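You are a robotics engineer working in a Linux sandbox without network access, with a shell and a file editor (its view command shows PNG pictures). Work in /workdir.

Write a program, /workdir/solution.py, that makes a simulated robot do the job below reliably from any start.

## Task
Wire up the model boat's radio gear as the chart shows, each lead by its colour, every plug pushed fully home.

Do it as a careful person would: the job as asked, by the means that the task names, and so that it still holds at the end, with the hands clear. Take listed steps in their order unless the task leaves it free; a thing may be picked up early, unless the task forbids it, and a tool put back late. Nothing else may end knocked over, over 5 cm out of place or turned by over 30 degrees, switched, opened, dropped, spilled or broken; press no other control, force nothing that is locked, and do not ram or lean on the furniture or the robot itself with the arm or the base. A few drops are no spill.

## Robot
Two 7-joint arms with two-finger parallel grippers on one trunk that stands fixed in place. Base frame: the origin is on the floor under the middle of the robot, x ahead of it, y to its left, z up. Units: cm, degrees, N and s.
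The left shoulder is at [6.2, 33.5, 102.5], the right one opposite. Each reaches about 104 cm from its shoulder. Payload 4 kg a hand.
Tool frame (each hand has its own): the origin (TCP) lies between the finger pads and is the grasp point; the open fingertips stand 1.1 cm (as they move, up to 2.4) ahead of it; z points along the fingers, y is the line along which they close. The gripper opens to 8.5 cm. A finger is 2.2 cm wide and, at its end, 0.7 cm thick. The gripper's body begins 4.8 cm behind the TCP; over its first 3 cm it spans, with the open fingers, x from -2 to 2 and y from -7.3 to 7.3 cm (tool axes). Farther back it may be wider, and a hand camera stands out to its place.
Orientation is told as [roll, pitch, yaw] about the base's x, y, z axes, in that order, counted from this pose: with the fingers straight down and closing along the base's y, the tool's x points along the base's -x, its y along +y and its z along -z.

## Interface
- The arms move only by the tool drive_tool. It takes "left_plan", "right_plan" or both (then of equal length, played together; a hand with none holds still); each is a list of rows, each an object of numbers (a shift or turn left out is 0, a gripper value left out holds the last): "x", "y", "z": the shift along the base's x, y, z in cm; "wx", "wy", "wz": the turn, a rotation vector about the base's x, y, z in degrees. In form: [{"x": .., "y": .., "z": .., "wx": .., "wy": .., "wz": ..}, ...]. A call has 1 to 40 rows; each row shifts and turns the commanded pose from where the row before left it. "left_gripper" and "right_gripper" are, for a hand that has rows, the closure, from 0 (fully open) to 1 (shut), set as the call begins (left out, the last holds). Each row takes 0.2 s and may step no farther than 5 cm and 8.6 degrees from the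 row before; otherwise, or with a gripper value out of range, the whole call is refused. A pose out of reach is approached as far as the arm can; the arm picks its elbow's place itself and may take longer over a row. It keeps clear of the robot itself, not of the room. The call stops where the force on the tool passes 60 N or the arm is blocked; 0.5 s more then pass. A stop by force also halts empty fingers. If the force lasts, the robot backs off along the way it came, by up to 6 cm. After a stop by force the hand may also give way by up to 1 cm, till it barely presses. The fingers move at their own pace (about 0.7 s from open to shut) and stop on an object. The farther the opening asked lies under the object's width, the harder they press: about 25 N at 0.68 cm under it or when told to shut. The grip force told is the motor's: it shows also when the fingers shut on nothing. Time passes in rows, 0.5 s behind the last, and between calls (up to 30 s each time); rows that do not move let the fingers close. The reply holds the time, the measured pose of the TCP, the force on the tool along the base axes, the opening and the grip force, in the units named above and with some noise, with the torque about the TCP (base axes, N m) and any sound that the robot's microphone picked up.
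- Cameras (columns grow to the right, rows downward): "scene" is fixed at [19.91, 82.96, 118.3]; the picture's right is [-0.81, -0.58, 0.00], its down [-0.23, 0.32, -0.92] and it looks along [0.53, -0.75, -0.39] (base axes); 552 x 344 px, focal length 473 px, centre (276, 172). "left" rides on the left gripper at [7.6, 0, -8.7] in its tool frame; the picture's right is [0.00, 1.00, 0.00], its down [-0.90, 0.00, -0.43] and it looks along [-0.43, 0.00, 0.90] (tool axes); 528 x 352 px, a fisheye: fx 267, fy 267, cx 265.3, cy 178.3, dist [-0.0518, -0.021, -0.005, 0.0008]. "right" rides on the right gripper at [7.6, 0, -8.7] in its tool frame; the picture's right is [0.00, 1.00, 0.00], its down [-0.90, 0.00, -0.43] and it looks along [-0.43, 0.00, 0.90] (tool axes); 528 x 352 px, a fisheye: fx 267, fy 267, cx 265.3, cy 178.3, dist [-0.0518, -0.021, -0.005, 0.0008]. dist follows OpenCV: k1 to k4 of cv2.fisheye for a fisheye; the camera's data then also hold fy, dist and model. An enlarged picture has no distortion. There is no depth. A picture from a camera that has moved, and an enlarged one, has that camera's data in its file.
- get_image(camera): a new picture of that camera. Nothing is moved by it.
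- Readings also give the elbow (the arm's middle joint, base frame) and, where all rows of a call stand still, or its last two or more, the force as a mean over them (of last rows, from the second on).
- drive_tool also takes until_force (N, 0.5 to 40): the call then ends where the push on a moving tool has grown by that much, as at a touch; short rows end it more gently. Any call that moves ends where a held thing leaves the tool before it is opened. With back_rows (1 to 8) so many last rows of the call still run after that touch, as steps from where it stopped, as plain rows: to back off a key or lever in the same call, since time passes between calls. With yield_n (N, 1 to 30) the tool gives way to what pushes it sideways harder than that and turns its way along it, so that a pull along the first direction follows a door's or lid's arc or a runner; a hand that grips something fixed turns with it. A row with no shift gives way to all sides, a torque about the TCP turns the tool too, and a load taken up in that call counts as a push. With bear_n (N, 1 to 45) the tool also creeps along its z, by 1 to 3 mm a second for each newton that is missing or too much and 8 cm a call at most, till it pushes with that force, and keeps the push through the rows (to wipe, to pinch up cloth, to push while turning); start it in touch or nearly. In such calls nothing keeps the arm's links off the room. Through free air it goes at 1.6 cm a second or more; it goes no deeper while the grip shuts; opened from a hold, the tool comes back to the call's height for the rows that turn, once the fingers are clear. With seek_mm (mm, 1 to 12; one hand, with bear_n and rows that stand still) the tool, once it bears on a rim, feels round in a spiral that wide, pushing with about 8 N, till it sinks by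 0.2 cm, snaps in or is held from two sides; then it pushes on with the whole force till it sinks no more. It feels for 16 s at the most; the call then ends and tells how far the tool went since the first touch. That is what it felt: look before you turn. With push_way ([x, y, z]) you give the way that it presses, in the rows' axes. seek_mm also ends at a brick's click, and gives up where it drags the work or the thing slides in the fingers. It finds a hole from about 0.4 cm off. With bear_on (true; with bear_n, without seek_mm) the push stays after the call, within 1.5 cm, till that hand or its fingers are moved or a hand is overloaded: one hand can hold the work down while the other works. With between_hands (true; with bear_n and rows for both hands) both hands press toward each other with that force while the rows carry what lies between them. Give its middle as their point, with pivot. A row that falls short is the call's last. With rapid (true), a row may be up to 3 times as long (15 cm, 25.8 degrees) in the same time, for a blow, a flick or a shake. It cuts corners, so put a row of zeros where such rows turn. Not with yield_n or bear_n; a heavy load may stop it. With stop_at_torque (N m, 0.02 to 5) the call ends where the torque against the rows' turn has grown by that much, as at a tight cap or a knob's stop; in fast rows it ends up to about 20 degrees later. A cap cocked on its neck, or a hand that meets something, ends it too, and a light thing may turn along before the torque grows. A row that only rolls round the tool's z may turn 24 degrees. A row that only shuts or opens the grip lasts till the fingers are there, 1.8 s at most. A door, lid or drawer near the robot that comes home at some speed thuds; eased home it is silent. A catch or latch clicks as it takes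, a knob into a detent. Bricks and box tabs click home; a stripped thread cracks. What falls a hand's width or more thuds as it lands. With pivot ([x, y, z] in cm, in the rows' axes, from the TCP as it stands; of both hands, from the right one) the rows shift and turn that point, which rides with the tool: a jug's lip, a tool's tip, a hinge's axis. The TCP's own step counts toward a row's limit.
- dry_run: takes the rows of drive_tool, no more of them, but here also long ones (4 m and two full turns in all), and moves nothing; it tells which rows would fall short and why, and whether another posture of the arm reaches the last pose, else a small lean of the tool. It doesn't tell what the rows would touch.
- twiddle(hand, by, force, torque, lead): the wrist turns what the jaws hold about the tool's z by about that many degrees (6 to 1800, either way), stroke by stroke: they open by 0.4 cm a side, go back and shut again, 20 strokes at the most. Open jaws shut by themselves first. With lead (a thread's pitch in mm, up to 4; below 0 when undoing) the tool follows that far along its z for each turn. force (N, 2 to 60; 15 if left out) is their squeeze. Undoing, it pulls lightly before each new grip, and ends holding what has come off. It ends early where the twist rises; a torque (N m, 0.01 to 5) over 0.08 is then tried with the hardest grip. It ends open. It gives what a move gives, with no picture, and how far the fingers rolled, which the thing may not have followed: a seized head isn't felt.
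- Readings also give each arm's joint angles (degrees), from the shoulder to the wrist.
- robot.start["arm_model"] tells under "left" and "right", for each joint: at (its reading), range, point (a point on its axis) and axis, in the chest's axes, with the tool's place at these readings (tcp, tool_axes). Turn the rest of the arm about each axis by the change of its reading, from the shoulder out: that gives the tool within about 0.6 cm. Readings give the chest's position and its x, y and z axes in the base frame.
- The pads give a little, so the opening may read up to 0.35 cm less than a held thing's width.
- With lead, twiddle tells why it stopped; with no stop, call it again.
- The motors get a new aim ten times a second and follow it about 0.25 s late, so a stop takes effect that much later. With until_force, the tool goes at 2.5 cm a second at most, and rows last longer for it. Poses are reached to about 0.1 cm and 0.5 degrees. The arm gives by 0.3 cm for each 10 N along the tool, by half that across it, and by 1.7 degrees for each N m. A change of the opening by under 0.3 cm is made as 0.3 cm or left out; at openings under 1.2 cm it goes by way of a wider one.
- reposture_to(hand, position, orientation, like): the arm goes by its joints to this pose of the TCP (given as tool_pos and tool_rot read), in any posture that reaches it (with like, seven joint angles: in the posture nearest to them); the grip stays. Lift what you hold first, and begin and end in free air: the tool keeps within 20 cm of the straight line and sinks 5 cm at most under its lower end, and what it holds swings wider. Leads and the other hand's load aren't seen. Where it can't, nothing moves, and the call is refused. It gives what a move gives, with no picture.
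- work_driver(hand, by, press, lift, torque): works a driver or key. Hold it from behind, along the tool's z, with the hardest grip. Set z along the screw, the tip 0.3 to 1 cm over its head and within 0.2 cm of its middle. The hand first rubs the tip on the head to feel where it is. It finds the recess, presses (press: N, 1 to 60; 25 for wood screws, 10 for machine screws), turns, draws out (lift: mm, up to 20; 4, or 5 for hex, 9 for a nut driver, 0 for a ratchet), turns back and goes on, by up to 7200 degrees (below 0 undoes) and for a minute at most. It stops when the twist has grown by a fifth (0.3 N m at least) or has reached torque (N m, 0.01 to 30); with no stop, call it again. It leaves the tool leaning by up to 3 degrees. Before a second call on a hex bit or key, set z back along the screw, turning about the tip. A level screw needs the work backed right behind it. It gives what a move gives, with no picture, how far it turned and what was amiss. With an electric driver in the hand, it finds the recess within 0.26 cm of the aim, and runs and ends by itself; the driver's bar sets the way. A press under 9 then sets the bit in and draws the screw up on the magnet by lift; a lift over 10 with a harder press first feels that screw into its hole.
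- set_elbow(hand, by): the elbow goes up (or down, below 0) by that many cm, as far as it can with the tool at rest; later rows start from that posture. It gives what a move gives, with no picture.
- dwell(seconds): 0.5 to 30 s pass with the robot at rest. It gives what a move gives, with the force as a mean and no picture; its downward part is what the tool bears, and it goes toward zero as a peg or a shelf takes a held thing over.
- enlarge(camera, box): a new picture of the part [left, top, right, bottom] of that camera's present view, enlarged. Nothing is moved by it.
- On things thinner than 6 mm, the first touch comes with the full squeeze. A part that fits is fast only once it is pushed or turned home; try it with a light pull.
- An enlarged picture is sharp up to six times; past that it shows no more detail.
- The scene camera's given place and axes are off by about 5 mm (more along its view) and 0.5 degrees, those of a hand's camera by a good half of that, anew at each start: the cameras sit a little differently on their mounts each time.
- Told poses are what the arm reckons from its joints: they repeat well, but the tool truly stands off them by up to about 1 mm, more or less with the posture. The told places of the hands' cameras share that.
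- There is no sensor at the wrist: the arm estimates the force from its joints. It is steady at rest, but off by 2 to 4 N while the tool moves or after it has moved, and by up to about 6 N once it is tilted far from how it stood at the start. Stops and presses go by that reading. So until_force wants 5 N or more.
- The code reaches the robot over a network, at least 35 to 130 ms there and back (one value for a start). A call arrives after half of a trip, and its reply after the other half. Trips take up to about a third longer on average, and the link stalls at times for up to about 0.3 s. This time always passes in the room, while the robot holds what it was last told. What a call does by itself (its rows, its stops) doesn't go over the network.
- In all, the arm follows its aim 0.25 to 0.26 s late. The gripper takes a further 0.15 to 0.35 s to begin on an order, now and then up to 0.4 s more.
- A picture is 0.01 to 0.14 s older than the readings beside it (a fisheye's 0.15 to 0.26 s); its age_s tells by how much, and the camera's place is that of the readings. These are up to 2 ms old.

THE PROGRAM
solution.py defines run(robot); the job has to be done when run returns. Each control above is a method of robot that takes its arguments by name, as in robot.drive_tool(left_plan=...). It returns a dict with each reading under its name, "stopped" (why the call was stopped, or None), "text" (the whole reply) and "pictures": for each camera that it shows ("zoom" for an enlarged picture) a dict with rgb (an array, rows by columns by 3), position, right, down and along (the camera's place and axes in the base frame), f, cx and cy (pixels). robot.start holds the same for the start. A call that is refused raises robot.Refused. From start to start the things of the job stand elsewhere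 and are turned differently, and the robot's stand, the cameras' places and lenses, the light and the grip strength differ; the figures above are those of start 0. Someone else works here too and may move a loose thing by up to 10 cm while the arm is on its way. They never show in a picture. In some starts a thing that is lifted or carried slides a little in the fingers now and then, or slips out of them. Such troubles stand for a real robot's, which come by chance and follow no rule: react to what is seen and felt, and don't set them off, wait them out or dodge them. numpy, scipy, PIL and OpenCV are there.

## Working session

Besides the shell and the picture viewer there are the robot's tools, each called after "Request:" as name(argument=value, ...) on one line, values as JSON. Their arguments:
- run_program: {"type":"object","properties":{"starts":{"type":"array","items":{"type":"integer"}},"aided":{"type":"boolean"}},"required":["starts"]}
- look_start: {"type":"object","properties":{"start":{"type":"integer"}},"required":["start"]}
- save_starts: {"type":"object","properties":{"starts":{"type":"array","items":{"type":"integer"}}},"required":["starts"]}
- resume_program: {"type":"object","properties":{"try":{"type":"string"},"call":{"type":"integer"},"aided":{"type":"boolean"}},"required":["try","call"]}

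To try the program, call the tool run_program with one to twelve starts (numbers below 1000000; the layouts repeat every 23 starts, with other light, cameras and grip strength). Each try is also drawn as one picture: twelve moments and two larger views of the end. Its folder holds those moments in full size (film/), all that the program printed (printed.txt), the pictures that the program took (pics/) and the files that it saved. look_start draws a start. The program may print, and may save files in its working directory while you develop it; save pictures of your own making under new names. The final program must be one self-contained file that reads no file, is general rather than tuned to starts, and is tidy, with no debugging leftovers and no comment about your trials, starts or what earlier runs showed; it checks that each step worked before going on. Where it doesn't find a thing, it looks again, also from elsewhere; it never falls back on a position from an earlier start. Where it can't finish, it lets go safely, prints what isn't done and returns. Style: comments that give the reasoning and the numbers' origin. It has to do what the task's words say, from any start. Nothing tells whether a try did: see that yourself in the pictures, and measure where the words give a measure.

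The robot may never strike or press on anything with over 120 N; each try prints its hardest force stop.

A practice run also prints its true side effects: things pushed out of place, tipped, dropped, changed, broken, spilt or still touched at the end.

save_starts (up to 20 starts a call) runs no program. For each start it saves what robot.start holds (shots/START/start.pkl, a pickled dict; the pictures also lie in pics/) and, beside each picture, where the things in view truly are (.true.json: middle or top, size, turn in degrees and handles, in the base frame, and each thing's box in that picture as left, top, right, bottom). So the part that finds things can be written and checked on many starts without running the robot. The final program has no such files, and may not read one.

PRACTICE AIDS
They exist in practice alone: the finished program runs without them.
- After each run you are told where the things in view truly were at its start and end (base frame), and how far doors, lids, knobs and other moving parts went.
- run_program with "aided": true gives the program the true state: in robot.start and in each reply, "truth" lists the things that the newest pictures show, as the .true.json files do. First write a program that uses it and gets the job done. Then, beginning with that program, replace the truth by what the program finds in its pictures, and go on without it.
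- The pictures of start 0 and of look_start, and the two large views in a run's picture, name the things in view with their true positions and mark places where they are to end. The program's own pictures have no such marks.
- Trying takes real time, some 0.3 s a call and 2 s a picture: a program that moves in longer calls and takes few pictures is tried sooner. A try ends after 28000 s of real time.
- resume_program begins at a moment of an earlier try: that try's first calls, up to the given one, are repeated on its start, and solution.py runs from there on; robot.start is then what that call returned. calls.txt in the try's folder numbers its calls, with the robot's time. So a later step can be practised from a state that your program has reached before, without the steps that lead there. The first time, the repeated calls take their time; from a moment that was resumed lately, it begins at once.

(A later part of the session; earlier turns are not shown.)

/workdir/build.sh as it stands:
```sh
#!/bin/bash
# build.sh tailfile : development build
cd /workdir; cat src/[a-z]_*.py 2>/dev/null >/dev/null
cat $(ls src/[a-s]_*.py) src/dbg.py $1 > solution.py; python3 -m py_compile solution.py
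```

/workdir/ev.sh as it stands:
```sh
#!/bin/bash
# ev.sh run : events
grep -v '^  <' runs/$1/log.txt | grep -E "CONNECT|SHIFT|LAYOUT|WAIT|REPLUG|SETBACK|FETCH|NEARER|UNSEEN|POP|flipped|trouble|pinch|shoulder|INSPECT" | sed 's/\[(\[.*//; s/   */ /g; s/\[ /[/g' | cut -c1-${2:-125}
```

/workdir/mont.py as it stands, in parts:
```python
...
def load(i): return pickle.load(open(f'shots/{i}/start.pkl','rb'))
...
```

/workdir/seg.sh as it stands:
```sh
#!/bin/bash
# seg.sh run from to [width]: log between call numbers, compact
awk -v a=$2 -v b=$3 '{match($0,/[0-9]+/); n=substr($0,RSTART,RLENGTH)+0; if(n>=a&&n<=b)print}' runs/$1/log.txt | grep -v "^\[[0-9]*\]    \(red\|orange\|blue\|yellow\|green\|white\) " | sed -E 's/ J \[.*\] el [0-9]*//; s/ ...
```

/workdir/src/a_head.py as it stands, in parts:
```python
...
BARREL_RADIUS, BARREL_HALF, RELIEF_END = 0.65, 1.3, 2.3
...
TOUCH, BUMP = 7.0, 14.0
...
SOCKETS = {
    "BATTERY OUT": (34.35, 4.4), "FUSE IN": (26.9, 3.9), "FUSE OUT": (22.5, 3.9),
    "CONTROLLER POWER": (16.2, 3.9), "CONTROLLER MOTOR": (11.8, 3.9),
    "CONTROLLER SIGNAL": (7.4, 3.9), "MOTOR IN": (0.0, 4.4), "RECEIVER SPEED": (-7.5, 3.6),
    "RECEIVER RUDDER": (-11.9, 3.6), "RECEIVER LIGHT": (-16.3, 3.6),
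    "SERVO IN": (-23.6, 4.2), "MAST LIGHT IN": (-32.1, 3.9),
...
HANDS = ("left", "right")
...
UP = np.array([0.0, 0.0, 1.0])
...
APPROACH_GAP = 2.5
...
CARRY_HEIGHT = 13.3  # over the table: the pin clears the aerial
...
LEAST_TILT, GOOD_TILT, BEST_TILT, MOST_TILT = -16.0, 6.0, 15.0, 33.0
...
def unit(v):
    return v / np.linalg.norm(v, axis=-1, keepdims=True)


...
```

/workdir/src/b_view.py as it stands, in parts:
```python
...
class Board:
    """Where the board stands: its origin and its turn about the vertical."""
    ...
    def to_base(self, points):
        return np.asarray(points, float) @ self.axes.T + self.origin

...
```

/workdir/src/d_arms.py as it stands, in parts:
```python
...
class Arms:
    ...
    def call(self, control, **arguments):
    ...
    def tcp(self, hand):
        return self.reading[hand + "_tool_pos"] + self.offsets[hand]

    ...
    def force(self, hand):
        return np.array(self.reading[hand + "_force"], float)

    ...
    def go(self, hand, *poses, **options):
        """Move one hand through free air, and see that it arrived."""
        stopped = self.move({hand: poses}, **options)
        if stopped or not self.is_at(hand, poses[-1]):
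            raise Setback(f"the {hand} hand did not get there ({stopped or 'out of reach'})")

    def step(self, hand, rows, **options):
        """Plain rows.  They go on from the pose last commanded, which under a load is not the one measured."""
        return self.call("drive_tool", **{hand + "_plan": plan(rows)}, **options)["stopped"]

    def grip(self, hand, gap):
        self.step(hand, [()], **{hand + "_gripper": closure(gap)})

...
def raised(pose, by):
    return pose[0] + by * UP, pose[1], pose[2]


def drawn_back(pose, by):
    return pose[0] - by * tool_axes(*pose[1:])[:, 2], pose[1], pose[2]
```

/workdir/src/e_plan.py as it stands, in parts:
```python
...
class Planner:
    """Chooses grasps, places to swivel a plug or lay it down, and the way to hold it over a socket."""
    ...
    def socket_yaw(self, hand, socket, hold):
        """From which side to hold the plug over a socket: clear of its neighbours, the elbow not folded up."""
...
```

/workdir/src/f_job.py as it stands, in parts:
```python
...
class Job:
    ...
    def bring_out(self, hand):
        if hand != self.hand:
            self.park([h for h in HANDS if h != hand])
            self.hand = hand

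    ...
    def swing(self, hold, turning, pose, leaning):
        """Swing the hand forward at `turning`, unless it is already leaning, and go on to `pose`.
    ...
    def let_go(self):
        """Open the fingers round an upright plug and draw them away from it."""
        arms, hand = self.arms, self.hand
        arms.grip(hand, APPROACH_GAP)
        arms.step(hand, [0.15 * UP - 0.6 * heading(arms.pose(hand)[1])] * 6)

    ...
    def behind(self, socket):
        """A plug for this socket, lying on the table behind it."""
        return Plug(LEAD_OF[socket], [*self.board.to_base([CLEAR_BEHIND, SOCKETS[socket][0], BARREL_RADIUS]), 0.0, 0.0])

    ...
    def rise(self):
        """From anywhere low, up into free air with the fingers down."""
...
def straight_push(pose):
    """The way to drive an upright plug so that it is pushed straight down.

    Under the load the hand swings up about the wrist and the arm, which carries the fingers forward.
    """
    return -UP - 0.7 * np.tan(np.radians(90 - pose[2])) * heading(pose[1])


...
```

```bash
cd /workdir && for k in 23 24 26 27 29 31 33 34 35 36; do echo "=== $k"; ./ev.sh 022_start$k | grep -v "CONNECT.* 14 \[\]" | cut -c1-110; done
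```

```text
=== 23
[56] CONNECT blue MOTOR IN left [77.47 21.62 74.64 15.23 0. ] -4 []
[136] CONNECT red BATTERY OUT left [75.33 37.23 74.64 9.37 0. ] 0 []
[223] SHIFT green right [75.16 -21.42 74.64 375.24 0. ] -15 to [78.51 -22.91 74.64 375.24 0. ]
[242] CONNECT green SERVO IN right [73.72 -16.05 74.64 374.86 0. ] 0 []
[328] CONNECT yellow RECEIVER SPEED right [79.93 -1.88 74.64 26.87 0. ] -15 []
[377] CONNECT yellow CONTROLLER SIGNAL left [75.56 -5.56 74.76 148.54 5.4 ] 22 []
[420] SHIFT orange left [72.58 47.41 74.64 363.37 0. ] -15 to [77.32 45.92 74.64 363.37 0. ]
[439] CONNECT orange FUSE OUT left [77.43 45.93 74.64 3.56 0. ] -4 []
[501] trouble: something is in the fingers' way
[501] SETBACK something is in the fingers' way
[533] FETCH orange [70.06 37.98 74.76 255.04 -5.16] 10
[533] SETBACK the orange plug cannot be reached
[547] LAYOUT FUSE OUT [77.39 23. 74.64 147.69 0. ]
[630] CONNECT white RECEIVER LIGHT left [77.29 9.21 74.64 17.95 0. ] -8 []
[676] CONNECT white MAST LIGHT IN right [74.09 7.93 74.64 254.49 0. ] 18 []
[725] INSPECT set()
=== 24
[56] CONNECT blue CONTROLLER MOTOR left [72.81 11.17 74.63 352.52 0. ] 0 []
[103] FETCH blue [69.57 3.73 74.78 73.18 -7.09] 10
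[109] pinch left [71.01 10.61 74.41 74.99 0. ] 0 [-0.4 -0.7 2.01] to [75.19 2.33 74.63 144.2 0. ]
[131] LAYOUT CONTROLLER MOTOR [76.15 24.83 74.63 -142.14 0. ]
[216] CONNECT yellow RECEIVER SPEED right [79.81 -18.29 74.63 335.42 0. ] -8 []
[242] trouble: the yellow plug does not go into RECEIVER SPEED
[249] SETBACK the yellow plug does not go into RECEIVER SPEED
[295] CONNECT yellow RECEIVER SPEED left [74.12 -0.81 74.63 139.02 0. ] 10 []
[333] CONNECT red FUSE IN left [76.76 15.95 74.63 332.67 0. ] -4 []
[385] FETCH red [70.88 25.53 75.1 141.08 23.84] 10
[391] pinch left [68.29 28.1 76.83 287.13 0. ] 0 [-0.72 0. 0.8 ] to [80.15 23.44 74.63 167.12 0. ]
[443] CONNECT green SERVO IN right [72.44 -31.79 74.63 395.13 0. ] 10 []
[513] CONNECT orange FUSE OUT left [73.13 38.09 74.63 30.13 0. ] 0 []
[595] CONNECT white RECEIVER LIGHT right [78.67 -2.05 74.63 349.84 0. ] -15 []
[625] trouble: the white plug does not go into RECEIVER LIGHT
[632] SETBACK the white plug does not go into RECEIVER LIGHT
[638] CONNECT white RECEIVER LIGHT right [75.99 -7.01 74.63 -4.09 0. ] -8 []
[731] INSPECT set()
=== 26
[63] SHIFT green right [72.95 -28.87 74.67 366.64 0. ] -15 to [78.28 -31.86 74.67 366.64 0. ]
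[82] CONNECT green SERVO IN right [72.31 -23.38 74.81 366.33 -6.15] 0 []
[157] SHIFT blue left [72.75 5.75 74.67 344.68 0. ] -12 to [79.2 5.77 74.67 344.68 0. ]
[178] CONNECT blue CONTROLLER MOTOR left [74.28 11.09 74.67 344.37 0. ] 0 []
[263] CONNECT yellow RECEIVER SPEED right [72.97 -13.7 74.67 385.88 0. ] 0 []
[309] CONNECT yellow CONTROLLER SIGNAL right [74.21 -18.41 74.67 102.73 0. ] 10 []
[362] CONNECT red FUSE IN left [78.78 20.99 74.67 9.13 0. ] -4 []
[444] CONNECT orange FUSE OUT left [77.39 32.28 74.67 324.38 0. ] 0 []
[531] SHIFT white right [72.69 1.49 74.67 348.16 0. ] -12 to [77.21 -0. 74.67 378.16 0. ]
[552] CONNECT white RECEIVER LIGHT right [72.07 -3.91 74.67 352.6 0. ] -4 []
[598] CONNECT white MAST LIGHT IN right [74.15 -0.12 74.67 256.95 0. ] 18 []
[645] INSPECT set()
=== 27
[57] CONNECT blue MOTOR IN left [77.81 10.76 74.67 353.69 0. ] -8 []
[102] CONNECT blue CONTROLLER MOTOR left [75.34 16.87 75.14 243.49 24.32] 18 []
[139] CONNECT green SERVO IN right [83.51 -27.36 74.67 382.55 0. ] -12 []
[183] FETCH green [77.12 -20.46 75.09 132.93 21.02] 10
[189] pinch right [74.55 -17.82 76.8 124.62 0. ] 0 [-0.72 0. 0.8 ] to [79.31 -24.99 74.67 157.94 0. ]
[206] CONNECT green RECEIVER RUDDER right [78.91 -23.28 75.08 141.39 20.33] 22 []
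[220] trouble: the green plug does not go into RECEIVER RUDDER
[227] SETBACK the green plug does not go into RECEIVER RUDDER
[270] CONNECT red FUSE IN left [78.35 25.49 74.67 4.25 0. ] -4 []
[353] CONNECT yellow RECEIVER SPEED right [72.86 -10.25 74.67 345.73 0. ] 0 []
[399] FETCH yellow [70.39 -14.83 74.67 84.2 0. ] 10
[405] pinch right [70.72 -8.98 74.54 79.17 0. ] 0 [-0.43 -0.7 1.92] to [75.31 -14.89 74.67 137.05 0. ]
[464] SHIFT orange left [74.66 42.93 74.67 330.78 0. ] -15 to [77.31 41.43 74.67 330.78 0. ]
[483] CONNECT orange FUSE OUT left [71.97 38.08 74.67 330.23 0. ] 10 []
[559] SHIFT white left [74.22 6.19 74.67 335.15 0. ] -15 to [77.31 12.19 74.67 335.15 0. ]
[578] CONNECT white RECEIVER LIGHT right [71.91 1.47 74.67 350.89 0. ] -8 []
[627] CONNECT white MAST LIGHT IN right [74.92 6.99 74.67 250.75 0. ] 22 []
[678] INSPECT set()
=== 29
[54] CONNECT green RECEIVER RUDDER right [76.13 -28.25 74.68 358.08 0. ] 0 []
[100] CONNECT green SERVO IN right [73.63 -34.01 74.88 457.59 -9.07] 10 []
[139] CONNECT yellow RECEIVER SPEED right [85.44 -21.08 74.68 17.46 0. ] -15 []
[174] trouble: the yellow plug does not go into RECEIVER SPEED
[181] SETBACK the yellow plug does not go into RECEIVER SPEED
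[187] WAIT yellow
[194] CONNECT red BATTERY OUT left [73.24 16.1 74.68 384.28 0. ] 0 []
[276] CONNECT white RECEIVER LIGHT right [71.55 -23.65 74.68 -0.74 0. ] 0 []
[323] FETCH white [69.36 -19.14 75.08 267.69 19.47] 10
[329] pinch right [69.93 -23.84 76.86 -37.85 0. ] 10 [-0.71 0. 0.92] to [77.22 -17.91 74.68 -155.59 0. ]
[351] LAYOUT RECEIVER LIGHT [77.21 -35.91 74.68 147.5 0. ]
[434] CONNECT blue MOTOR IN right [78.82 -6.15 74.68 8.95 0. ] -12 []
[521] SHIFT orange left [73.48 30.82 74.68 335.03 0. ] -15 to [77.24 30.82 74.68 335.03 0. ]
[540] CONNECT orange FUSE OUT left [71.02 25.84 74.68 334.66 0. ] 10 []
[610] CONNECT yellow RECEIVER SPEED right [74.88 -15.71 74.68 305.15 0. ] 0 []
[704] INSPECT set()
=== 31
[61] SHIFT yellow right [84. -5.37 74.62 349.28 0. ] -24 to [76.21 -9.88 74.62 349.28 0. ]
[85] CONNECT yellow RECEIVER SPEED right [76.29 -10.2 74.62 351.86 0. ] -4 []
[130] FETCH yellow [83.34 0.08 74.62 171.53 0. ] 10
[136] pinch right [76.93 -0.77 75.57 -136.1 0. ] 10 [-0.65 0. 1.12] to [76.19 6.01 74.62 -124.11 0. ]
[160] LAYOUT RECEIVER SPEED [77.21 -11.98 74.62 147.59 0. ]
[215] CONNECT yellow CONTROLLER SIGNAL right [77.04 -9.36 74.62 410.21 0. ] -8 []
[261] CONNECT blue MOTOR IN left [75.83 12.72 74.62 332.13 0. ] -4 []
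[307] CONNECT blue CONTROLLER MOTOR left [75.49 17.64 75.08 228.3 23.3 ] 18 []
[359] CONNECT orange FUSE OUT left [75.77 33.4 74.62 327.24 0. ] 0 []
[406] FETCH orange [78.22 38.6 74.62 249.71 0. ] 10
[412] pinch left [76.94 35.35 74.67 61.11 0. ] 0 [-0.47 0. 1.73] to [75.15 42.01 74.62 -136.98 0. ]
[433] LAYOUT FUSE OUT [77.18 18.02 74.62 147.59 0. ]
[522] SHIFT red left [70.82 28.77 74.62 46.2 0. ] -15 to [77.18 18.28 74.62 46.2 0. ]
[543] CONNECT red FUSE IN left [71.41 22.91 74.62 339.6 0. ] 10 []
[577] CONNECT red BATTERY OUT left [76.37 20.73 75.09 158.52 24.31] 22 []
[614] CONNECT green RECEIVER RUDDER right [74.75 -20.51 74.62 378.78 0. ] 0 []
[695] CONNECT white RECEIVER LIGHT right [75.34 -2.83 74.62 326.49 0. ] -15 []
[740] CONNECT white MAST LIGHT IN right [76.56 2.23 74.62 244.4 0. ] 18 []
[791] INSPECT set()
=== 33
[56] CONNECT red BATTERY OUT left [75.52 31.6 74.63 13.3 0. ] 0 []
[144] SHIFT blue left [73.61 10.73 74.63 380.43 0. ] -15 to [79.35 10.73 74.63 380.43 0. ]
[163] CONNECT blue CONTROLLER MOTOR left [71.68 15.93 74.63 20.51 0. ] 0 []
[251] SHIFT green right [74.13 -22.57 74.63 331.84 0. ] -15 to [79.38 -24.06 74.63 331.84 0. ]
[269] CONNECT green SERVO IN right [71.5 -27.44 74.63 331.27 0. ] 10 []
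[345] SHIFT orange left [72.2 41.55 74.63 376.87 0. ] -15 to [77.32 41.55 74.63 376.87 0. ]
[364] CONNECT orange FUSE OUT left [77.36 41.66 74.63 17.3 0. ] 0 []
[450] INSPECT {'CONTROLLER POWER'}
[456] LAYOUT FUSE OUT [77.32 39.06 74.63 -147.48 0. ]
[540] CONNECT white RECEIVER LIGHT left [78.29 -1.04 74.63 344.78 0. ] -15 []
[629] CONNECT yellow RECEIVER SPEED right [82.69 -16.68 74.63 352.73 0. ] -12 []
[674] CONNECT yellow CONTROLLER SIGNAL right [77.52 -7.62 74.75 142.19 5.23] 18 []
[721] INSPECT set()
=== 34
[55] CONNECT white RECEIVER LIGHT right [76.15 -21. 74.63 347.35 0. ] 0 []
[101] CONNECT white MAST LIGHT IN right [73.13 -13.95 75.1 245.06 23.64] 18 []
[136] CONNECT green RECEIVER RUDDER right [74.4 -42.87 74.63 345.64 0. ] 0 []
[182] FETCH green [74.51 -35.23 74.63 101.51 0. ] 10
[188] pinch right [73.47 -30.73 75.18 94.44 0. ] 0 [-0.6 -0.7 1.24] to [80.35 -23.69 74.63 171.52 0. ]
[210] LAYOUT RECEIVER RUDDER [77.29 -10.21 74.63 -147.26 0. ]
[294] CONNECT red FUSE IN left [80.77 12.72 74.63 342.74 0. ] -12 []
[337] FETCH red [76.56 7.73 74.63 123.91 0. ] 10
[343] pinch left [73.11 13.01 75.13 98.91 0. ] 0 [-0.59 0. 1.29] to [76.23 3.09 74.63 136.21 0. ]
[402] SHIFT blue left [72.76 15.85 74.63 357.85 0. ] -15 to [77.16 17.37 74.63 357.85 0. ]
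[421] CONNECT blue CONTROLLER MOTOR left [72.56 10.35 74.63 -1.97 0. ] 0 []
[512] CONNECT yellow RECEIVER SPEED right [77.01 -27.45 74.63 354.72 0. ] 0 []
[600] SHIFT orange left [67.63 33.46 74.63 34. 0. ] -15 to [77.12 27.5 74.63 34. 0. ]
[619] CONNECT orange FUSE OUT left [72.17 28.77 74.63 9.62 0. ] 10 []
[665] CONNECT orange CONTROLLER POWER left [72.26 6.48 75.1 124.25 23.7 ] 22 []
[712] INSPECT set()
=== 35
[55] CONNECT blue CONTROLLER MOTOR left [76.25 8.24 74.69 326.88 0. ] -8 []
[101] FETCH blue [69.73 0.42 74.69 78.77 0. ] 10
[107] pinch left [70.94 7.35 74.27 254.4 0. ] 0 [-0.35 0.7 2.21] to [77.18 2.25 74.69 147.64 0. ]
[122] CONNECT blue MOTOR IN left [74.59 0.93 74.69 121.6 0. ] 10 []
[168] SHIFT yellow right [77.09 -12.59 74.69 349.64 0. ] -15 to [77.23 -23.09 74.69 349.64 0. ]
[188] CONNECT yellow RECEIVER SPEED right [76.39 -18.67 74.69 320.34 0. ] 0 []
[271] CONNECT red FUSE IN left [79.26 22.49 74.69 -3.4 0. ] -4 []
[352] CONNECT white RECEIVER LIGHT right [73.05 -7.53 74.69 339.5 0. ] 0 []
[401] CONNECT white MAST LIGHT IN right [73.55 -1.32 74.69 263.5 0. ] 18 []
[442] SHIFT green right [73.86 -37.12 74.69 359.74 0. ] -15 to [77.26 -38.61 74.69 359.74 0. ]
[460] CONNECT green SERVO IN right [73.88 -31.58 74.69 359.48 0. ] 0 []
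[548] SHIFT orange left [73.66 40.29 74.69 335.52 0. ] -15 to [77.11 40.3 74.69 335.52 0. ]
[567] CONNECT orange FUSE OUT left [71.34 35.29 74.69 335.6 0. ] 10 []
[647] INSPECT set()
=== 36
[56] CONNECT blue CONTROLLER MOTOR left [72.62 10.34 74.64 352.72 0. ] 0 []
[111] trouble: something is in the fingers' way
[111] SETBACK something is in the fingers' way
[158] CONNECT white RECEIVER LIGHT right [74.27 -11.69 74.64 326.59 0. ] 0 []
[205] CONNECT white MAST LIGHT IN right [75.93 -6.05 75.04 250.47 20.02] 28 []
[247] SHIFT red left [74.77 16.67 74.64 382.23 0. ] -15 to [78.38 16.68 74.64 382.23 0. ]
[266] CONNECT red FUSE IN left [72.64 21.69 74.64 18.46 0. ] 0 []
[349] CONNECT yellow RECEIVER SPEED right [75.24 -21.73 74.64 322.45 0. ] 0 []
[445] CONNECT orange FUSE OUT left [78.7 33.97 74.64 323.89 0. ] -4 []
[551] SHIFT green right [69. -38.17 74.64 328.84 0. ] -15 to [77.4 -38.16 74.64 328.84 0. ]
[570] CONNECT green SERVO IN right [73.05 -33.74 74.64 346.36 0. ] 0 []
[675] INSPECT set()
```

```bash
cd /workdir && grep -n "heard" runs/022_start38/log.txt | sed -E 's/ J \[.*\] el [0-9]*//' | cut -c1-220; ./seg.sh 022_start38 698 722 150
```

```text
97:  <92> 140.9 drive l n=6 [59.04, 1.61, 80.42] [0.2, 76.1, 160.5] F [0.5, -0.1, 17.7] g 1.27 25.2  ['heard: snap']
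139:  <127> 201.4 drive l n=6 [58.8, 13.2, 79.86] [-0.1, 78.7, 168.0] F [-0.4, -0.7, 18.1] g 1.27 24.9  ['heard: snap']
242:  <210> 350.1 drive r n=6 [59.13, -22.36, 80.67] [-1.2, 73.5, 170.6] F [2.0, -1.4, 15.6] g 1.27 24.5  ['heard: snap']
335:  <284> 506.6 drive r n=6 [58.87, -22.39, 82.97] [-0.4, 75.0, 171.3] F [-1.3, 1.0, -1.6] g 1.27 25.1  ['heard: pop']
367:  <314> 564.0 drive r n=6 [58.86, -22.3, 80.6] [0.1, 75.0, 171.8] F [4.2, -2.2, 13.7] g 1.27 24.9  ['heard: snap']
408:  <348> 625.5 drive r n=6 [58.9, -11.19, 79.88] [1.1, 77.2, -167.0] F [-2.7, -1.4, 21.1] g 1.27 23.4  ['heard: snap']
482:  <407> 737.4 drive l n=6 [58.84, 23.27, 79.85] [2.5, 82.3, -173.7] F [-2.8, -0.5, 18.6] g 1.27 24.6  ['heard: snap']
524:  <442> 800.3 drive l n=6 [58.68, 17.31, 79.94] [0.4, 78.9, 176.5] F [-2.1, -0.8, 19.3] g 1.27 23.6  ['heard: snap']
640:  <535> 966.5 drive r n=6 [59.05, -6.87, 79.93] [-0.3, 77.3, -164.3] F [1.0, -3.2, 17.0] g 1.27 25.2  ['heard: snap']
681:  <570> 1028.2 drive r n=6 [58.99, 7.62, 80.16] [0.4, 76.1, -155.5] F [1.2, 0.2, 14.9] g 1.27 25.0  ['heard: snap']
792:  <674> 1230.2 drive l n=6 [58.74, 27.35, 79.9] [1.1, 78.7, -166.6] F [-1.4, -1.0, 19.7] g 1.27 25.2  ['heard: snap']
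829:  <706> 1291.7 drive l n=6 [58.77, 27.57, 82.61] [-0.7, 75.0, -168.5] F [1.8, -2.9, -2.9] g 1.27 25.2  ['heard: pop']
860:  <735> 1347.5 drive l n=6 [58.81, 27.34, 80.21] [0.5, 75.3, -167.0] F [4.4, -0.5, 18.2] g 1.27 24.7  ['heard: snap']
898:  <781> 1430.6 drive l n=6 [58.8, 27.58, 82.63] [0.3, 75.1, -167.7] F [1.8, -3.2, -1.7] g 1.27 24.9  ['heard: pop']
929:  <810> 1486.3 drive l n=6 [58.81, 27.34, 80.21] [0.5, 75.7, -167.1] F [2.3, -0.3, 18.3] g 1.27 25.3  ['heard: snap']
970:  <856> 1567.6 drive l n=6 [58.8, 27.49, 82.77] [0.2, 75.0, -167.7] F [1.2, -3.5, -1.4] g 1.27 24.6  ['heard: pop']
1002:  <886> 1624.3 drive l n=6 [58.82, 27.23, 80.38] [2.4, 76.0, -161.4] F [0.8, -0.5, 18.2] g 1.27 24.3  ['heard: snap']
1043:  <932> 1706.9 drive l n=6 [58.83, 27.49, 82.57] [-1.3, 75.2, -169.5] F [1.5, -2.9, -0.9] g 1.27 24.6  ['heard: pop']
1074:  <961> 1763.4 drive l n=6 [58.81, 27.23, 80.16] [1.8, 77.1, -161.9] F [0.4, -1.5, 19.0] g 1.27 24.8  ['heard: snap']
1174:  <1051> 1932.7 drive r n=6 [59.28, -30.77, 80.12] [-1.4, 76.6, 162.2] F [-0.4, -1.1, 15.2] g 1.27 24.8  ['heard: snap']
1212:  <1089> 2000.6 drive r n=6 [58.91, -30.49, 82.79] [0.6, 75.2, 160.4] F [0.3, -0.9, -0.1] g 1.27 24.9  ['heard: pop']
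1243:  <1118> 2056.9 drive r n=6 [58.92, -30.51, 80.34] [0.4, 75.5, 159.8] F [-0.9, -2.3, 19.8] g 1.27 25.2  ['heard: snap']
1284:  <1154> 2120.4 drive r n=6 [58.91, -15.55, 79.76] [0.4, 80.1, -167.9] F [0.0, 0.8, 14.4] g 1.27 24.8  ['heard: snap']
1392:  <1264> 2311.7 drive l n=6 [58.89, 35.85, 80.3] [-2.6, 76.9, 157.2] F [0.5, -3.6, 19.2] g 1.27 24.4  ['heard: snap']
[698] LAYOUT FUSE IN [77.27 38.33 74.64 -147.55 0. ]
 <699> l n=8 [66.84,27.88,97.46] [0.0,8.4,175.0] F [0.4,1.9,-0.2] g 8.53 0.0 
 <700> 1276.8 set_e l n=0 [66.84,27.88,97.44] [0.0,8.3,175.0] F [0.4,1.7,-0.1] g 8.53 0.1 
 <701> l n=10 [63.03,28.27,96.61] [-0.7,59.8,173.9] F [1.9,-0.8,-2.3] g 8.53 0.0 
 <702> l n=7 [56.03,26.92,90.12] [0.9,75.0,-166.2] F [2.4,-1.7,-0.9] g 8.53 0.0 
 <703> l n=20 [56.41,27.0,80.88] [-1.2,74.8,-169.2] F [1.5,-1.7,-1.4] g 2.52 0.2 
 <704> l n=8 [58.81,27.56,80.22] [-1.1,74.8,-169.1] F [2.1,-3.7,-0.4] g 2.52 0.2 
 <705> l n=1 [58.83,27.39,80.25] [-0.3,74.9,-168.6] F [2.1,-4.9,-0.2] g 1.27 25.2 
 <706> l n=6 [58.77,27.57,82.61] [-0.7,75.0,-168.5] F [1.8,-2.9,-2.9] g 1.27 25.2 ['heard: pop']
 <707> l n=4 [58.79,27.55,86.61] [-0.7,75.0,-168.5] F [2.4,-2.1,-1.3] g 1.27 24.8 
 <708> l n=15 [62.77,27.1,95.91] [0.1,12.0,173.5] F [-0.4,-0.5,-0.1] g 1.27 24.7 
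 <709> l n=20 [69.48,29.92,102.73] [0.1,13.5,-143.6] F [1.1,0.4,-0.9] g 1.27 24.7 
 <710> l n=20 [75.31,32.45,108.75] [8.2,17.3,-105.2] F [1.3,-0.2,-3.0] g 1.27 24.3 
[711] hang []
 <712> l n=20 [75.04,30.56,99.82] [1.0,15.0,-104.8] F [1.0,1.1,-0.1] g 1.27 24.7 
 <713> l n=1 [75.05,30.58,99.8] [1.0,15.0,-104.8] F [0.8,0.9,0.0] g 1.27 24.9 
[714] hang []
 <715> l n=20 [72.87,22.43,94.6] [-0.1,14.8,-105.1] F [0.5,0.3,-1.9] g 1.27 25.3 
 <716> l n=20 [70.66,14.13,89.42] [-0.2,14.8,-105.1] F [0.7,1.3,-0.4] g 1.27 24.6 
 <717> l n=2 [70.68,14.18,89.47] [-0.1,14.8,-105.1] F [0.8,1.3,-0.5] g 1.27 24.9 
[718] hang []
[719] hold 0.51 [-0.37 0. 2.16] 15.0 => [-0.3 0.06 2.18] 20.4 
 <720> l n=6 [70.54,16.95,87.17] [-0.1,14.8,-105.0] F [2.5,-0.2,-1.0] g 1.27 24.8 
 <721> l n=14 [69.67,28.05,89.45] [0.2,8.2,175.0] F [-1.6,-1.7,-1.7] g 1.27 24.5 
 <722> 1328.6 set_e l n=0 [69.67,28.04,89.45] [0.2,8.2,175.0] F [-1.6,-1.6,-1.7] g 1.27 24.8 
```

```bash
cd /workdir && cat > solution.py <<'EOF'
def run(robot):
    r = robot.get_image(camera="scene")
    t = r["truth"]
    t = t.get("things", t) if isinstance(t, dict) else t
    for x in t:
        if "orange" in x["name"]: print(x)
EOF
sed -n 440,447p runs/022_start38/calls.txt | cut -c1-150
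```

```text
440 797.7 s drive_tool
441 798.5 s drive_tool
442 800.3 s drive_tool
443 801.3 s drive_tool
444 802.9 s drive_tool
445 804.7 s drive_tool
446 808.8 s drive_tool
447 811.0 s drive_tool
```

Request:
resume_program(try="022_start38", call=448, aided=true)

```text
start 38: the program ran to its end; ended at 811 s after 1 calls; force stops 0; side effects: none; picture: runs/023_start38/film.png
truly, at the start (base frame, cm): red lead middle [82.0, 20.1, 74.2]; red plug middle [74.9, 26.2, 74.6], turned -113.0 degrees; red plug middle [72.7, 21.1, 74.6], turned -114.0 degrees; orange lead middle [80.6, 34.8, 74.2]; orange plug middle [71.4, 36.4, 74.6], turned -82.0 degrees; orange plug middle [72.1, 30.9, 74.6], turned -82.0 degrees; blue lead middle [84.6, 6.9, 74.2]; blue plug middle [77.6, 13.2, 74.6], turned -115.0 degrees; blue plug middle [75.3, 8.2, 74.6], turned -115.0 degrees; yellow lead middle [85.8, -18.6, 74.2]; yellow plug middle [77.2, -16.3, 74.6], turned -94.0 degrees; yellow plug middle [76.8, -21.8, 74.6], turned -94.0 degrees; green lead middle [84.5, -31.1, 74.2]; green plug middle [75.5, -28.0, 74.6], turned -92.0 degrees; green plug middle [75.3, -33.5, 74.6], turned -92.0 degrees; white lead middle [83.8, -3.6, 74.2]
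truly, at the end (base frame, cm): red lead middle [67.3, 11.8, 77.1]; red plug middle [69.6, 20.1, 75.2], turned -53.0 degrees; red plug middle [71.0, 19.2, 74.6], turned -11.0 degrees; orange lead middle [64.2, 18.2, 80.6]; orange plug middle [60.8, 17.2, 79.1], turned -142.0 degrees; orange plug middle [60.8, 23.4, 79.1], turned -88.0 degrees; blue lead middle [65.9, 5.7, 83.5]; blue plug middle [60.8, 12.8, 79.1], turned -158.0 degrees; blue plug middle [60.8, 1.0, 79.5], turned -112.0 degrees; yellow lead middle [85.8, -18.6, 74.2]; yellow plug middle [77.2, -16.3, 74.6], turned -94.0 degrees; yellow plug middle [76.8, -21.8, 74.7], turned -94.0 degrees; green lead middle [64.3, -15.1, 80.6]; green plug middle [60.8, -22.6, 79.3], turned -86.0 degrees; green plug middle [60.8, -10.8, 78.7], turned -20.0 degrees; white lead middle [83.8, -3.6, 74.2]
{'name': 'orange lead', 'centre': [64.2, 18.2, 80.6], 'corners': [[66.7, 14.9, 78.1], [68.4, 17.3, 78.4], [61.0, 23.6, 82.3], [60.6, 17.0, 81.9]], 'top_z': 82.9}
{'name': 'orange plug', 'centre': [60.8, 17.2, 79.1], 'size': [1.3, 1.3, 4.6], 'yaw': -142.0, 'tilt': 2, 'foot_top_z': [76.8, 81.4]}
{'name': 'orange plug', 'centre': [60.8, 23.4, 79.1], 'size': [1.3, 1.3, 4.6], 'yaw': -88.0, 'tilt': 0, 'foot_top_z': [76.8, 81.4]}
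```

```bash
cd /workdir && cat src/t_exp.py; ls runs/022_start38/*cal*; tail -5 runs/022_start38/calls.txt
```

```text
def run(robot):
    job = Job(robot)
    job.get_bearings()
    arms, board, planner = job.arms, job.board, job.planner
    for colour, socket, hand in (("orange", "FUSE OUT", "left"), ("green", "RECEIVER RUDDER", "right"), ("red", "FUSE IN", "left"), ("yellow", "RECEIVER SPEED", "right")):
      try:
        top = board.socket(socket)
        plugs = job.search(colour)
        job.bring_out(hand)
        spot = board.to_base([17, SOCKETS[socket][0], 0])
        job.views = [job.picture_from(spot, 22.0, (0, 0), 34.0)]
        cords = job.cords(spot, 22.0, [board.table + 0.3], colour)
        plug = min(plugs, key=lambda p: p.at[0])
        hold = planner.best_hold(hand, plug, (0, -4, -8, -12, -16, -20, -24, -28, -32))
        note("EXP", colour, plug.pose, hold.tilt, truth_of(colour))
        hold = job.pick_up(plug, hold)
        planner.loose.remove(plug)
        tip, wyaw = planner.wall(hand, colour, hold, socket)
        land = planner.landing([top, tip], cords)
        note("wall", board.to_board(tip), wyaw, "landing", land)
        way = bearing(land - tip)
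        start = arms.pose(hand)
        high = np.r_[(land - HANG_OFFSET * heading(way))[:2], board.table + HANG_HEIGHT]
        job.carry(colour, hold, raised(start, 12.0), hold.pose(high, way, 20 + hold.tilt))
        arms.call("dwell", seconds=1.0)
        arms.call("get_image", camera="scene"); note("hang", arms.pose(hand), truth_of(colour))
        job.views = [arms.picture(hand)]
        job.carry(colour, hold, hold.pose(high - 7 * UP + heading(way), way, 20 + hold.tilt))
        arms.call("get_image", camera="scene"); note("touch", truth_of(colour))
        turning = board.to_base([8.0, board.to_board(tip)[1], CARRY_HEIGHT + 3])
        outward = arms.outward(hand, turning)
        job.carry(colour, hold, hold.pose(turning, outward, 12 + hold.tilt))
        arms.call("set_elbow", hand=hand, by=30)
        job.carry(colour, hold, hold.pose(turning, outward, 60 + hold.tilt))
        arms.call("get_image", camera="scene"); note("turned", truth_of(colour))
        for k in range(3):
            off = tip + 0.6 * heading(board.yaw)
            near = hold.on_tip(colour, off, wyaw, SWIVEL_LEAN)
            job.carry(colour, hold, raised(near, 6.0))
            arms.go(hand, near, step=1.0, until_force=BUMP)
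            hold = job.check_hold(colour, hold)
            for f, t in enumerate(np.linspace(hold.tilt, TILTS[0], 4)):
                arms.move({hand: [hold.swivelled(t).on_tip(colour, tip + 0.1 * f * UP, wyaw, SWIVEL_LEAN)]}, step=0.15, until_force=28)
            arms.go(hand, (arms.tcp(hand) + 0.8 * heading(board.yaw) + 0.5 * UP, wyaw, SWIVEL_LEAN))
            hold = job.check_hold(colour, hold.swivelled(TILTS[0]))
            if hold.is_good():
                break
        arms.call("get_image", camera="scene"); note("swivelled", truth_of(colour))
        yaw = planner.socket_yaw(hand, socket, hold)
        job.carry(colour, hold, raised(arms.pose(hand), 7.0), hold.pose(board.to_base([5.0, SOCKETS[socket][0], CARRY_HEIGHT - 0.3]), yaw, 90.0))
        hold = job.check_hold(colour, hold)
        job.plug_in(colour, hold, socket, yaw)
        arms.call("get_image", camera="scene"); note("done", truth_of(colour))
        job.picture_from(spot, 18.0, (-4, 0), 34.0); note("done", truth_of(colour))
      except Setback as e:
        note("SETBACK", e)
        job.recover()
    job.park(HANDS)
runs/022_start38/calls.txt
runs/022_start38/k025_calib.pkl
runs/022_start38/k028_cal.pkl
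1282 2341.6 s drive_tool
1283 2341.7 s enlarge
1284 2343.5 s drive_tool
1285 2343.6 s enlarge
1286 2347.0 s drive_tool
```

```bash
cd /workdir && python3 - <<'EOF'
import pickle, numpy as np
c=pickle.load(open('runs/022_start38/k028_cal.pkl','rb'))
s=pickle.load(open('shots/15/start.pkl','rb'))
print(c); print(s.keys())
open('src/t_exp.py','w').write(f'''
def run(robot):
    start = dict(robot.start)
    start["pictures"] = {{h: robot.get_image(camera=h)["pictures"][h] for h in HANDS}}
    start.setdefault("arm_model", {s["arm_model"]!r})
    robot.start = start
    job = Job(robot)
    arms = job.arms
    job.board = board = Board({list(map(float,c["board"]))})
    arms.mounts = {{h: np.array(m) for h, m in { {h:list(map(float,m)) for h,m in c["mounts"].items()} }.items()}}
    job.filled |= set(SOCKETS)
    job.planner = Planner(arms, board, job.filled)
    def show(tag):
        t = arms.call("get_image", camera="scene")["truth"]; t = t.get("things", t) if isinstance(t, dict) else t
        print(tag, arms.heard, arms.force("left"), arms.tcp("left").round(2), [(x["centre"], x["tilt"], x["foot_top_z"]) for x in t if x["name"] == "orange plug"]); arms.heard = set()
    show("start")
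    for socket in ("CONTROLLER POWER", "FUSE OUT"):
        top = board.socket(socket)
        job.bring_out("left")
        hand, hold = job.hand, job.planner.hold(job.behind(socket), BEST_TILT)
        pose = hold.pose(top + (BARREL_HALF + 0.25) * UP, job.planner.socket_yaw(hand, socket, hold), 90.0)
        job.swing(hold, board.to_base([6.0, SOCKETS[socket][0], CARRY_HEIGHT + 8]), raised(drawn_back(pose, 3.0), 9.0), False)
        arms.go(hand, drawn_back(pose, 3.0), pose, gap=APPROACH_GAP, step=0.5, until_force=BUMP)
        arms.grip(hand, 0.0); show("gripped")
        for n in (8, 14, 21):
            arms.step(hand, [()] * 6, bear_n=n, push_way=list(unit(straight_push(arms.pose(hand))))); show(f"push {{n}}")
        for k in range(20):
            arms.step(hand, [0.1 * UP, ()]); 
            popped = "pop" in arms.heard
            show("pull")
            if popped: break
        arms.step(hand, [()] * 6, bear_n=21, push_way=list(unit(straight_push(arms.pose(hand))))); show("again")
        job.let_go(); job.rise(); show("left")
''')
EOF
./build.sh src/t_exp.py
```

```text
{'board': array([ 6.07543634e+01,  9.32400927e-01,  7.39906513e+01, -2.06850186e-02]), 'mounts': {'left': array([ 0.02278205, -0.10731557,  0.06785934, -0.27928576, -0.24260189,
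        0.05316843]), 'right': array([ 0.00468854, -0.01344932,  0.1836201 ,  0.03662005,  0.24305582,
        0.02356098])}, 'gains': {'left': array([0.9798535 , 0.98882675, 1.0331385 ], dtype=float32), 'right': array([0.9487858, 0.9928316, 1.0646465], dtype=float32)}}
dict_keys(['stopped', 'text', 'clock', 'left_tool_pos', 'left_tool_rot', 'left_force', 'left_wrist_torque', 'left_finger_gap', 'left_finger_force', 'left_joint angles', 'left_elbow', 'right_tool_pos', 'right_tool_rot', 'right_force', 'right_wrist_torque', 'right_finger_gap', 'right_finger_force', 'right_joint angles', 'right_elbow', 'chest position', 'chest axes', 'pictures', 'arm_model'])
```

Request:
resume_program(try="022_start38", call=1286, aided=true)

```text
start 38: the program ran to its end; ended at 2458 s after 124 calls; force stops 0; side effects: none; picture: runs/024_start38/film.png
truly, at the start (base frame, cm): red lead middle [82.0, 20.1, 74.2]; red plug middle [74.9, 26.2, 74.6], turned -113.0 degrees; red plug middle [72.7, 21.1, 74.6], turned -114.0 degrees; orange lead middle [80.6, 34.8, 74.2]; orange plug middle [71.4, 36.4, 74.6], turned -82.0 degrees; orange plug middle [72.1, 30.9, 74.6], turned -82.0 degrees; blue lead middle [84.6, 6.9, 74.2]; blue plug middle [77.6, 13.2, 74.6], turned -115.0 degrees; blue plug middle [75.3, 8.2, 74.6], turned -115.0 degrees; yellow lead middle [85.8, -18.6, 74.2]; yellow plug middle [77.2, -16.3, 74.6], turned -94.0 degrees; yellow plug middle [76.8, -21.8, 74.6], turned -94.0 degrees; green lead middle [84.5, -31.1, 74.2]; green plug middle [75.5, -28.0, 74.6], turned -92.0 degrees; green plug middle [75.3, -33.5, 74.6], turned -92.0 degrees; white lead middle [83.8, -3.6, 74.2]
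truly, at the end (base frame, cm): red lead middle [62.9, 34.1, 80.6]; red plug middle [60.8, 35.2, 79.5], turned -85.0 degrees; red plug middle [60.8, 27.8, 79.1], turned 85.0 degrees; orange lead middle [66.2, 18.8, 82.1]; orange plug middle [60.7, 17.2, 79.1], turned -142.0 degrees; orange plug middle [60.7, 23.4, 79.2], turned -90.0 degrees; blue lead middle [65.5, 5.2, 81.6]; blue plug middle [60.8, 12.8, 79.1], turned -158.0 degrees; blue plug middle [60.8, 1.0, 79.5], turned -112.0 degrees; yellow lead middle [62.1, 3.8, 80.6]; yellow plug middle [60.8, -6.4, 78.7], turned -70.0 degrees; yellow plug middle [60.8, 8.4, 78.9], turned -20.0 degrees; green lead middle [64.2, -15.0, 80.2]; green plug middle [60.8, -22.6, 79.3], turned -86.0 degrees; green plug middle [60.8, -10.8, 78.7], turned -20.0 degrees; white lead middle [64.4, -25.5, 82.4]
80.34] [([60.7, 17.2, 79.1], 2, [76.8, 81.5]), ([60.8, 23.4, 79.1], 0, [76.8, 81.4])]
pull set() [ 1.6 -5.2 14.9] [58.75 22.98 80.34] [([60.7, 17.2, 79.1], 2, [76.8, 81.5]), ([60.8, 23.4, 79.1], 1, [76.8, 81.4])]
pull set() [ 2.5 -5.2 13.3] [58.76 22.98 80.34] [([60.7, 17.2, 79.1], 2, [76.8, 81.5]), ([60.8, 23.4, 79.1], 1, [76.8, 81.4])]
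pull set() [ 2.9 -5.3 11.7] [58.76 22.98 80.35] [([60.7, 17.2, 79.1], 2, [76.8, 81.5]), ([60.8, 23.4, 79.1], 1, [76.8, 81.4])]
pull set() [ 3.4 -5.3 10.3] [58.77 22.98 80.35] [([60.7, 17.2, 79.1], 2, [76.8, 81.5]), ([60.8, 23.4, 79.1], 1, [76.8, 81.4])]
pull set() [ 4.1 -5.3  8.7] [58.77 22.98 80.36] [([60.7, 17.2, 79.1], 2, [76.8, 81.5]), ([60.8, 23.4, 79.1], 1, [76.8, 81.4])]
pull set() [ 4.5 -5.5  6.8] [58.77 22.99 80.36] [([60.7, 17.2, 79.1], 2, [76.8, 81.4]), ([60.8, 23.4, 79.1], 1, [76.8, 81.4])]
pull set() [ 4.6 -5.6  5.4] [58.77 22.99 80.37] [([60.7, 17.2, 79.1], 2, [76.8, 81.4]), ([60.8, 23.4, 79.1], 1, [76.8, 81.4])]
pull set() [ 5.4 -5.6  3.7] [58.77 22.99 80.37] [([60.7, 17.2, 79.1], 2, [76.8, 81.4]), ([60.8, 23.4, 79.1], 1, [76.8, 81.4])]
pull set() [ 6.2 -5.4  2. ] [58.76 22.99 80.38] [([60.7, 17.2, 79.1], 2, [76.8, 81.4]), ([60.8, 23.4, 79.1], 1, [76.8, 81.4])]
pull set() [ 6.6 -5.6  0. ] [58.76 22.99 80.38] [([60.7, 17.2, 79.1], 2, [76.8, 81.4]), ([60.8, 23.4, 79.1], 1, [76.8, 81.4])]
pull set() [ 7.  -5.6 -1.7] [58.79 22.98 80.39] [([60.7, 17.2, 79.1], 2, [76.8, 81.4]), ([60.8, 23.4, 79.1], 1, [76.8, 81.4])]
pull set() [ 7.3 -5.7 -1.6] [58.78 22.98 80.4 ] [([60.7, 17.2, 79.1], 2, [76.8, 81.4]), ([60.8, 23.4, 79.1], 0, [76.8, 81.4])]
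pull set() [ 7.7 -5.9 -1.7] [58.75 22.98 80.41] [([60.7, 17.2, 79.1], 2, [76.8, 81.4]), ([60.8, 23.4, 79.1], 1, [76.8, 81.4])]
pull set() [ 6.7 -6.3 -2.8] [58.75 22.98 80.41] [([60.7, 17.2, 79.1], 2, [76.8, 81.4]), ([60.8, 23.4, 79.1], 0, [76.8, 81.4])]
pull set() [ 6.9 -6.2 -3. ] [58.75 22.98 80.41] [([60.7, 17.2, 79.1], 2, [76.8, 81.4]), ([60.8, 23.4, 79.1], 1, [76.8, 81.4])]
pull set() [ 6.4 -6.3 -5.8] [58.67 22.99 80.43] [([60.7, 17.2, 79.1], 2, [76.8, 81.4]), ([60.8, 23.4, 79.1], 2, [76.8, 81.4])]
pull set() [ 6.6 -6.5 -5.6] [58.63 23.   80.44] [([60.7, 17.2, 79.1], 2, [76.8, 81.4]), ([60.7, 23.4, 79.1], 3, [76.8, 81.5])]
again set() [ 2.6 -3.9 21.5] [58.58 22.97 80.32] [([60.7, 17.2, 79.1], 2, [76.8, 81.4]), ([60.7, 23.4, 79.1], 4, [76.8, 81.5])]
left set() [ 0.4  0.2 -3.2] [58.57 21.72 96.03] [([60.7, 17.2, 79.1], 2, [76.8, 81.4]), ([60.7, 23.4, 79.2], 3, [76.8, 81.5])]
```

```bash
cd /workdir && cut -c1-170 runs/024_start38/printed.txt | head -36
```

```text
start set() [ 0.9  0.2 -2.7] [ 50.01  51.94 103.95] [([60.9, 17.2, 79.3], 3, [77.0, 81.7]), ([60.8, 23.4, 79.2], 1, [76.9, 81.5])]
gripped set() [ 1.2 -4.9 -1.6] [58.73 17.24 80.26] [([60.9, 17.2, 79.3], 2, [77.0, 81.6]), ([60.8, 23.4, 79.2], 1, [76.9, 81.5])]
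push 8 set() [-0.6 -5.1  7.6] [58.69 17.25 80.02] [([60.9, 17.2, 79.1], 2, [76.8, 81.4]), ([60.8, 23.4, 79.2], 1, [76.9, 81.5])]
push 14 set() [-1.7 -4.  15.4] [58.65 17.23 79.98] [([60.8, 17.2, 79.1], 1, [76.8, 81.4]), ([60.8, 23.4, 79.2], 1, [76.9, 81.5])]
push 21 set() [-4.4 -3.1 22.7] [58.67 17.2  79.95] [([60.8, 17.2, 79.1], 1, [76.8, 81.4]), ([60.8, 23.4, 79.2], 1, [76.9, 81.5])]
pull set() [-3.6 -3.2 19.9] [58.68 17.2  79.96] [([60.8, 17.2, 79.1], 1, [76.8, 81.4]), ([60.8, 23.4, 79.2], 1, [76.9, 81.5])]
pull set() [-3.1 -3.5 18. ] [58.69 17.2  79.97] [([60.8, 17.2, 79.1], 1, [76.8, 81.4]), ([60.8, 23.4, 79.2], 1, [76.9, 81.5])]
pull set() [-2.6 -3.5 16.5] [58.69 17.2  79.97] [([60.9, 17.2, 79.1], 1, [76.8, 81.4]), ([60.8, 23.4, 79.2], 1, [76.9, 81.5])]
pull set() [ 0.1 -3.4 14.5] [58.7  17.2  79.97] [([60.9, 17.2, 79.1], 1, [76.8, 81.4]), ([60.8, 23.4, 79.2], 1, [76.9, 81.5])]
pull set() [-0.1 -3.3 14.5] [58.7  17.2  79.97] [([60.9, 17.2, 79.1], 1, [76.8, 81.4]), ([60.8, 23.4, 79.2], 1, [76.9, 81.5])]
pull set() [ 0.6 -3.7 13. ] [58.7  17.2  79.98] [([60.9, 17.2, 79.1], 1, [76.8, 81.4]), ([60.8, 23.4, 79.2], 1, [76.9, 81.5])]
pull set() [ 1.1 -3.8 11.7] [58.71 17.2  79.99] [([60.9, 17.2, 79.1], 2, [76.8, 81.4]), ([60.8, 23.4, 79.2], 1, [76.9, 81.5])]
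pull set() [ 2.5 -4.9  9.7] [58.71 17.21 79.99] [([60.9, 17.2, 79.1], 2, [76.8, 81.4]), ([60.8, 23.4, 79.2], 1, [76.9, 81.5])]
pull set() [ 2.6 -3.9  8.4] [58.71 17.2  80.  ] [([60.9, 17.2, 79.1], 2, [76.8, 81.4]), ([60.8, 23.4, 79.2], 1, [76.9, 81.5])]
pull set() [ 3.6 -5.2  6.1] [58.68 17.23 79.98] [([60.9, 17.2, 79.1], 2, [76.8, 81.4]), ([60.8, 23.4, 79.2], 1, [76.9, 81.5])]
pull set() [ 3.7 -4.4  4.6] [58.69 17.22 79.98] [([60.9, 17.2, 79.1], 2, [76.8, 81.4]), ([60.8, 23.4, 79.2], 1, [76.9, 81.5])]
pull set() [ 5.  -5.4  2.7] [58.68 17.23 79.99] [([60.9, 17.2, 79.1], 2, [76.8, 81.4]), ([60.8, 23.4, 79.2], 1, [76.9, 81.5])]
pull set() [ 4.7 -4.5  1.2] [58.68 17.22 80.  ] [([60.9, 17.2, 79.1], 2, [76.8, 81.4]), ([60.8, 23.4, 79.2], 1, [76.9, 81.5])]
pull set() [ 5.5 -4.9 -0.4] [58.68 17.22 80.  ] [([60.9, 17.2, 79.1], 2, [76.8, 81.4]), ([60.8, 23.4, 79.2], 1, [76.9, 81.5])]
pull set() [ 5.9 -4.7 -1.5] [58.67 17.23 80.01] [([60.9, 17.2, 79.1], 2, [76.8, 81.4]), ([60.8, 23.4, 79.2], 1, [76.9, 81.5])]
pull set() [ 6.4 -4.9 -1.3] [58.66 17.23 80.02] [([60.8, 17.2, 79.1], 1, [76.8, 81.4]), ([60.8, 23.4, 79.2], 1, [76.9, 81.5])]
pull set() [ 5.5 -5.6 -1.5] [58.66 17.23 80.02] [([60.8, 17.2, 79.1], 1, [76.8, 81.4]), ([60.8, 23.4, 79.2], 1, [76.9, 81.5])]
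pull set() [ 5.7 -5.9 -1.5] [58.66 17.23 80.03] [([60.8, 17.2, 79.1], 1, [76.8, 81.4]), ([60.8, 23.4, 79.2], 1, [76.9, 81.5])]
pull set() [ 6.  -5.4 -1.8] [58.59 17.22 80.06] [([60.8, 17.2, 79.1], 1, [76.9, 81.4]), ([60.8, 23.4, 79.2], 1, [76.9, 81.5])]
pull set() [ 6.1 -5.4 -2.8] [58.49 17.25 80.08] [([60.7, 17.2, 79.2], 3, [76.8, 81.5]), ([60.8, 23.4, 79.2], 1, [76.9, 81.5])]
again set() [ 1.3 -3.4 21.4] [58.51 17.22 79.89] [([60.7, 17.2, 79.1], 2, [76.8, 81.4]), ([60.8, 23.4, 79.2], 1, [76.9, 81.5])]
left set() [ 0.3 -1.  -0.8] [58.29 16.45 95.99] [([60.7, 17.2, 79.1], 2, [76.8, 81.5]), ([60.8, 23.4, 79.2], 1, [76.9, 81.5])]
gripped set() [ 2.5 -5.9 -0.7] [58.79 23.02 80.5 ] [([60.7, 17.2, 79.1], 2, [76.8, 81.5]), ([60.8, 23.4, 79.2], 1, [76.9, 81.5])]
push 8 set() [ 0.3 -6.3  8.2] [58.73 23.01 80.42] [([60.7, 17.2, 79.1], 2, [76.8, 81.5]), ([60.8, 23.4, 79.1], 1, [76.8, 81.4])]
push 14 set() [ 0.  -5.9 14.2] [58.72 22.98 80.39] [([60.7, 17.2, 79.1], 2, [76.8, 81.5]), ([60.8, 23.4, 79.1], 0, [76.8, 81.4])]
push 21 set() [-0.6 -5.  21.6] [58.73 22.98 80.33] [([60.7, 17.2, 79.1], 2, [76.8, 81.5]), ([60.8, 23.4, 79.1], 0, [76.8, 81.4])]
pull set() [-0.2 -5.  20.1] [58.74 22.98 80.33] [([60.7, 17.2, 79.1], 2, [76.8, 81.5]), ([60.8, 23.4, 79.1], 0, [76.8, 81.4])]
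pull set() [ 0.6 -5.1 18.1] [58.74 22.98 80.33] [([60.7, 17.2, 79.1], 2, [76.8, 81.5]), ([60.8, 23.4, 79.1], 0, [76.8, 81.4])]
pull set() [ 1.1 -5.2 16.6] [58.75 22.98 80.34] [([60.7, 17.2, 79.1], 2, [76.8, 81.5]), ([60.8, 23.4, 79.1], 0, [76.8, 81.4])]
pull set() [ 1.6 -5.2 14.9] [58.75 22.98 80.34] [([60.7, 17.2, 79.1], 2, [76.8, 81.5]), ([60.8, 23.4, 79.1], 1, [76.8, 81.4])]
pull set() [ 2.5 -5.2 13.3] [58.76 22.98 80.34] [([60.7, 17.2, 79.1], 2, [76.8, 81.5]), ([60.8, 23.4, 79.1], 1, [76.8, 81.4])]
```

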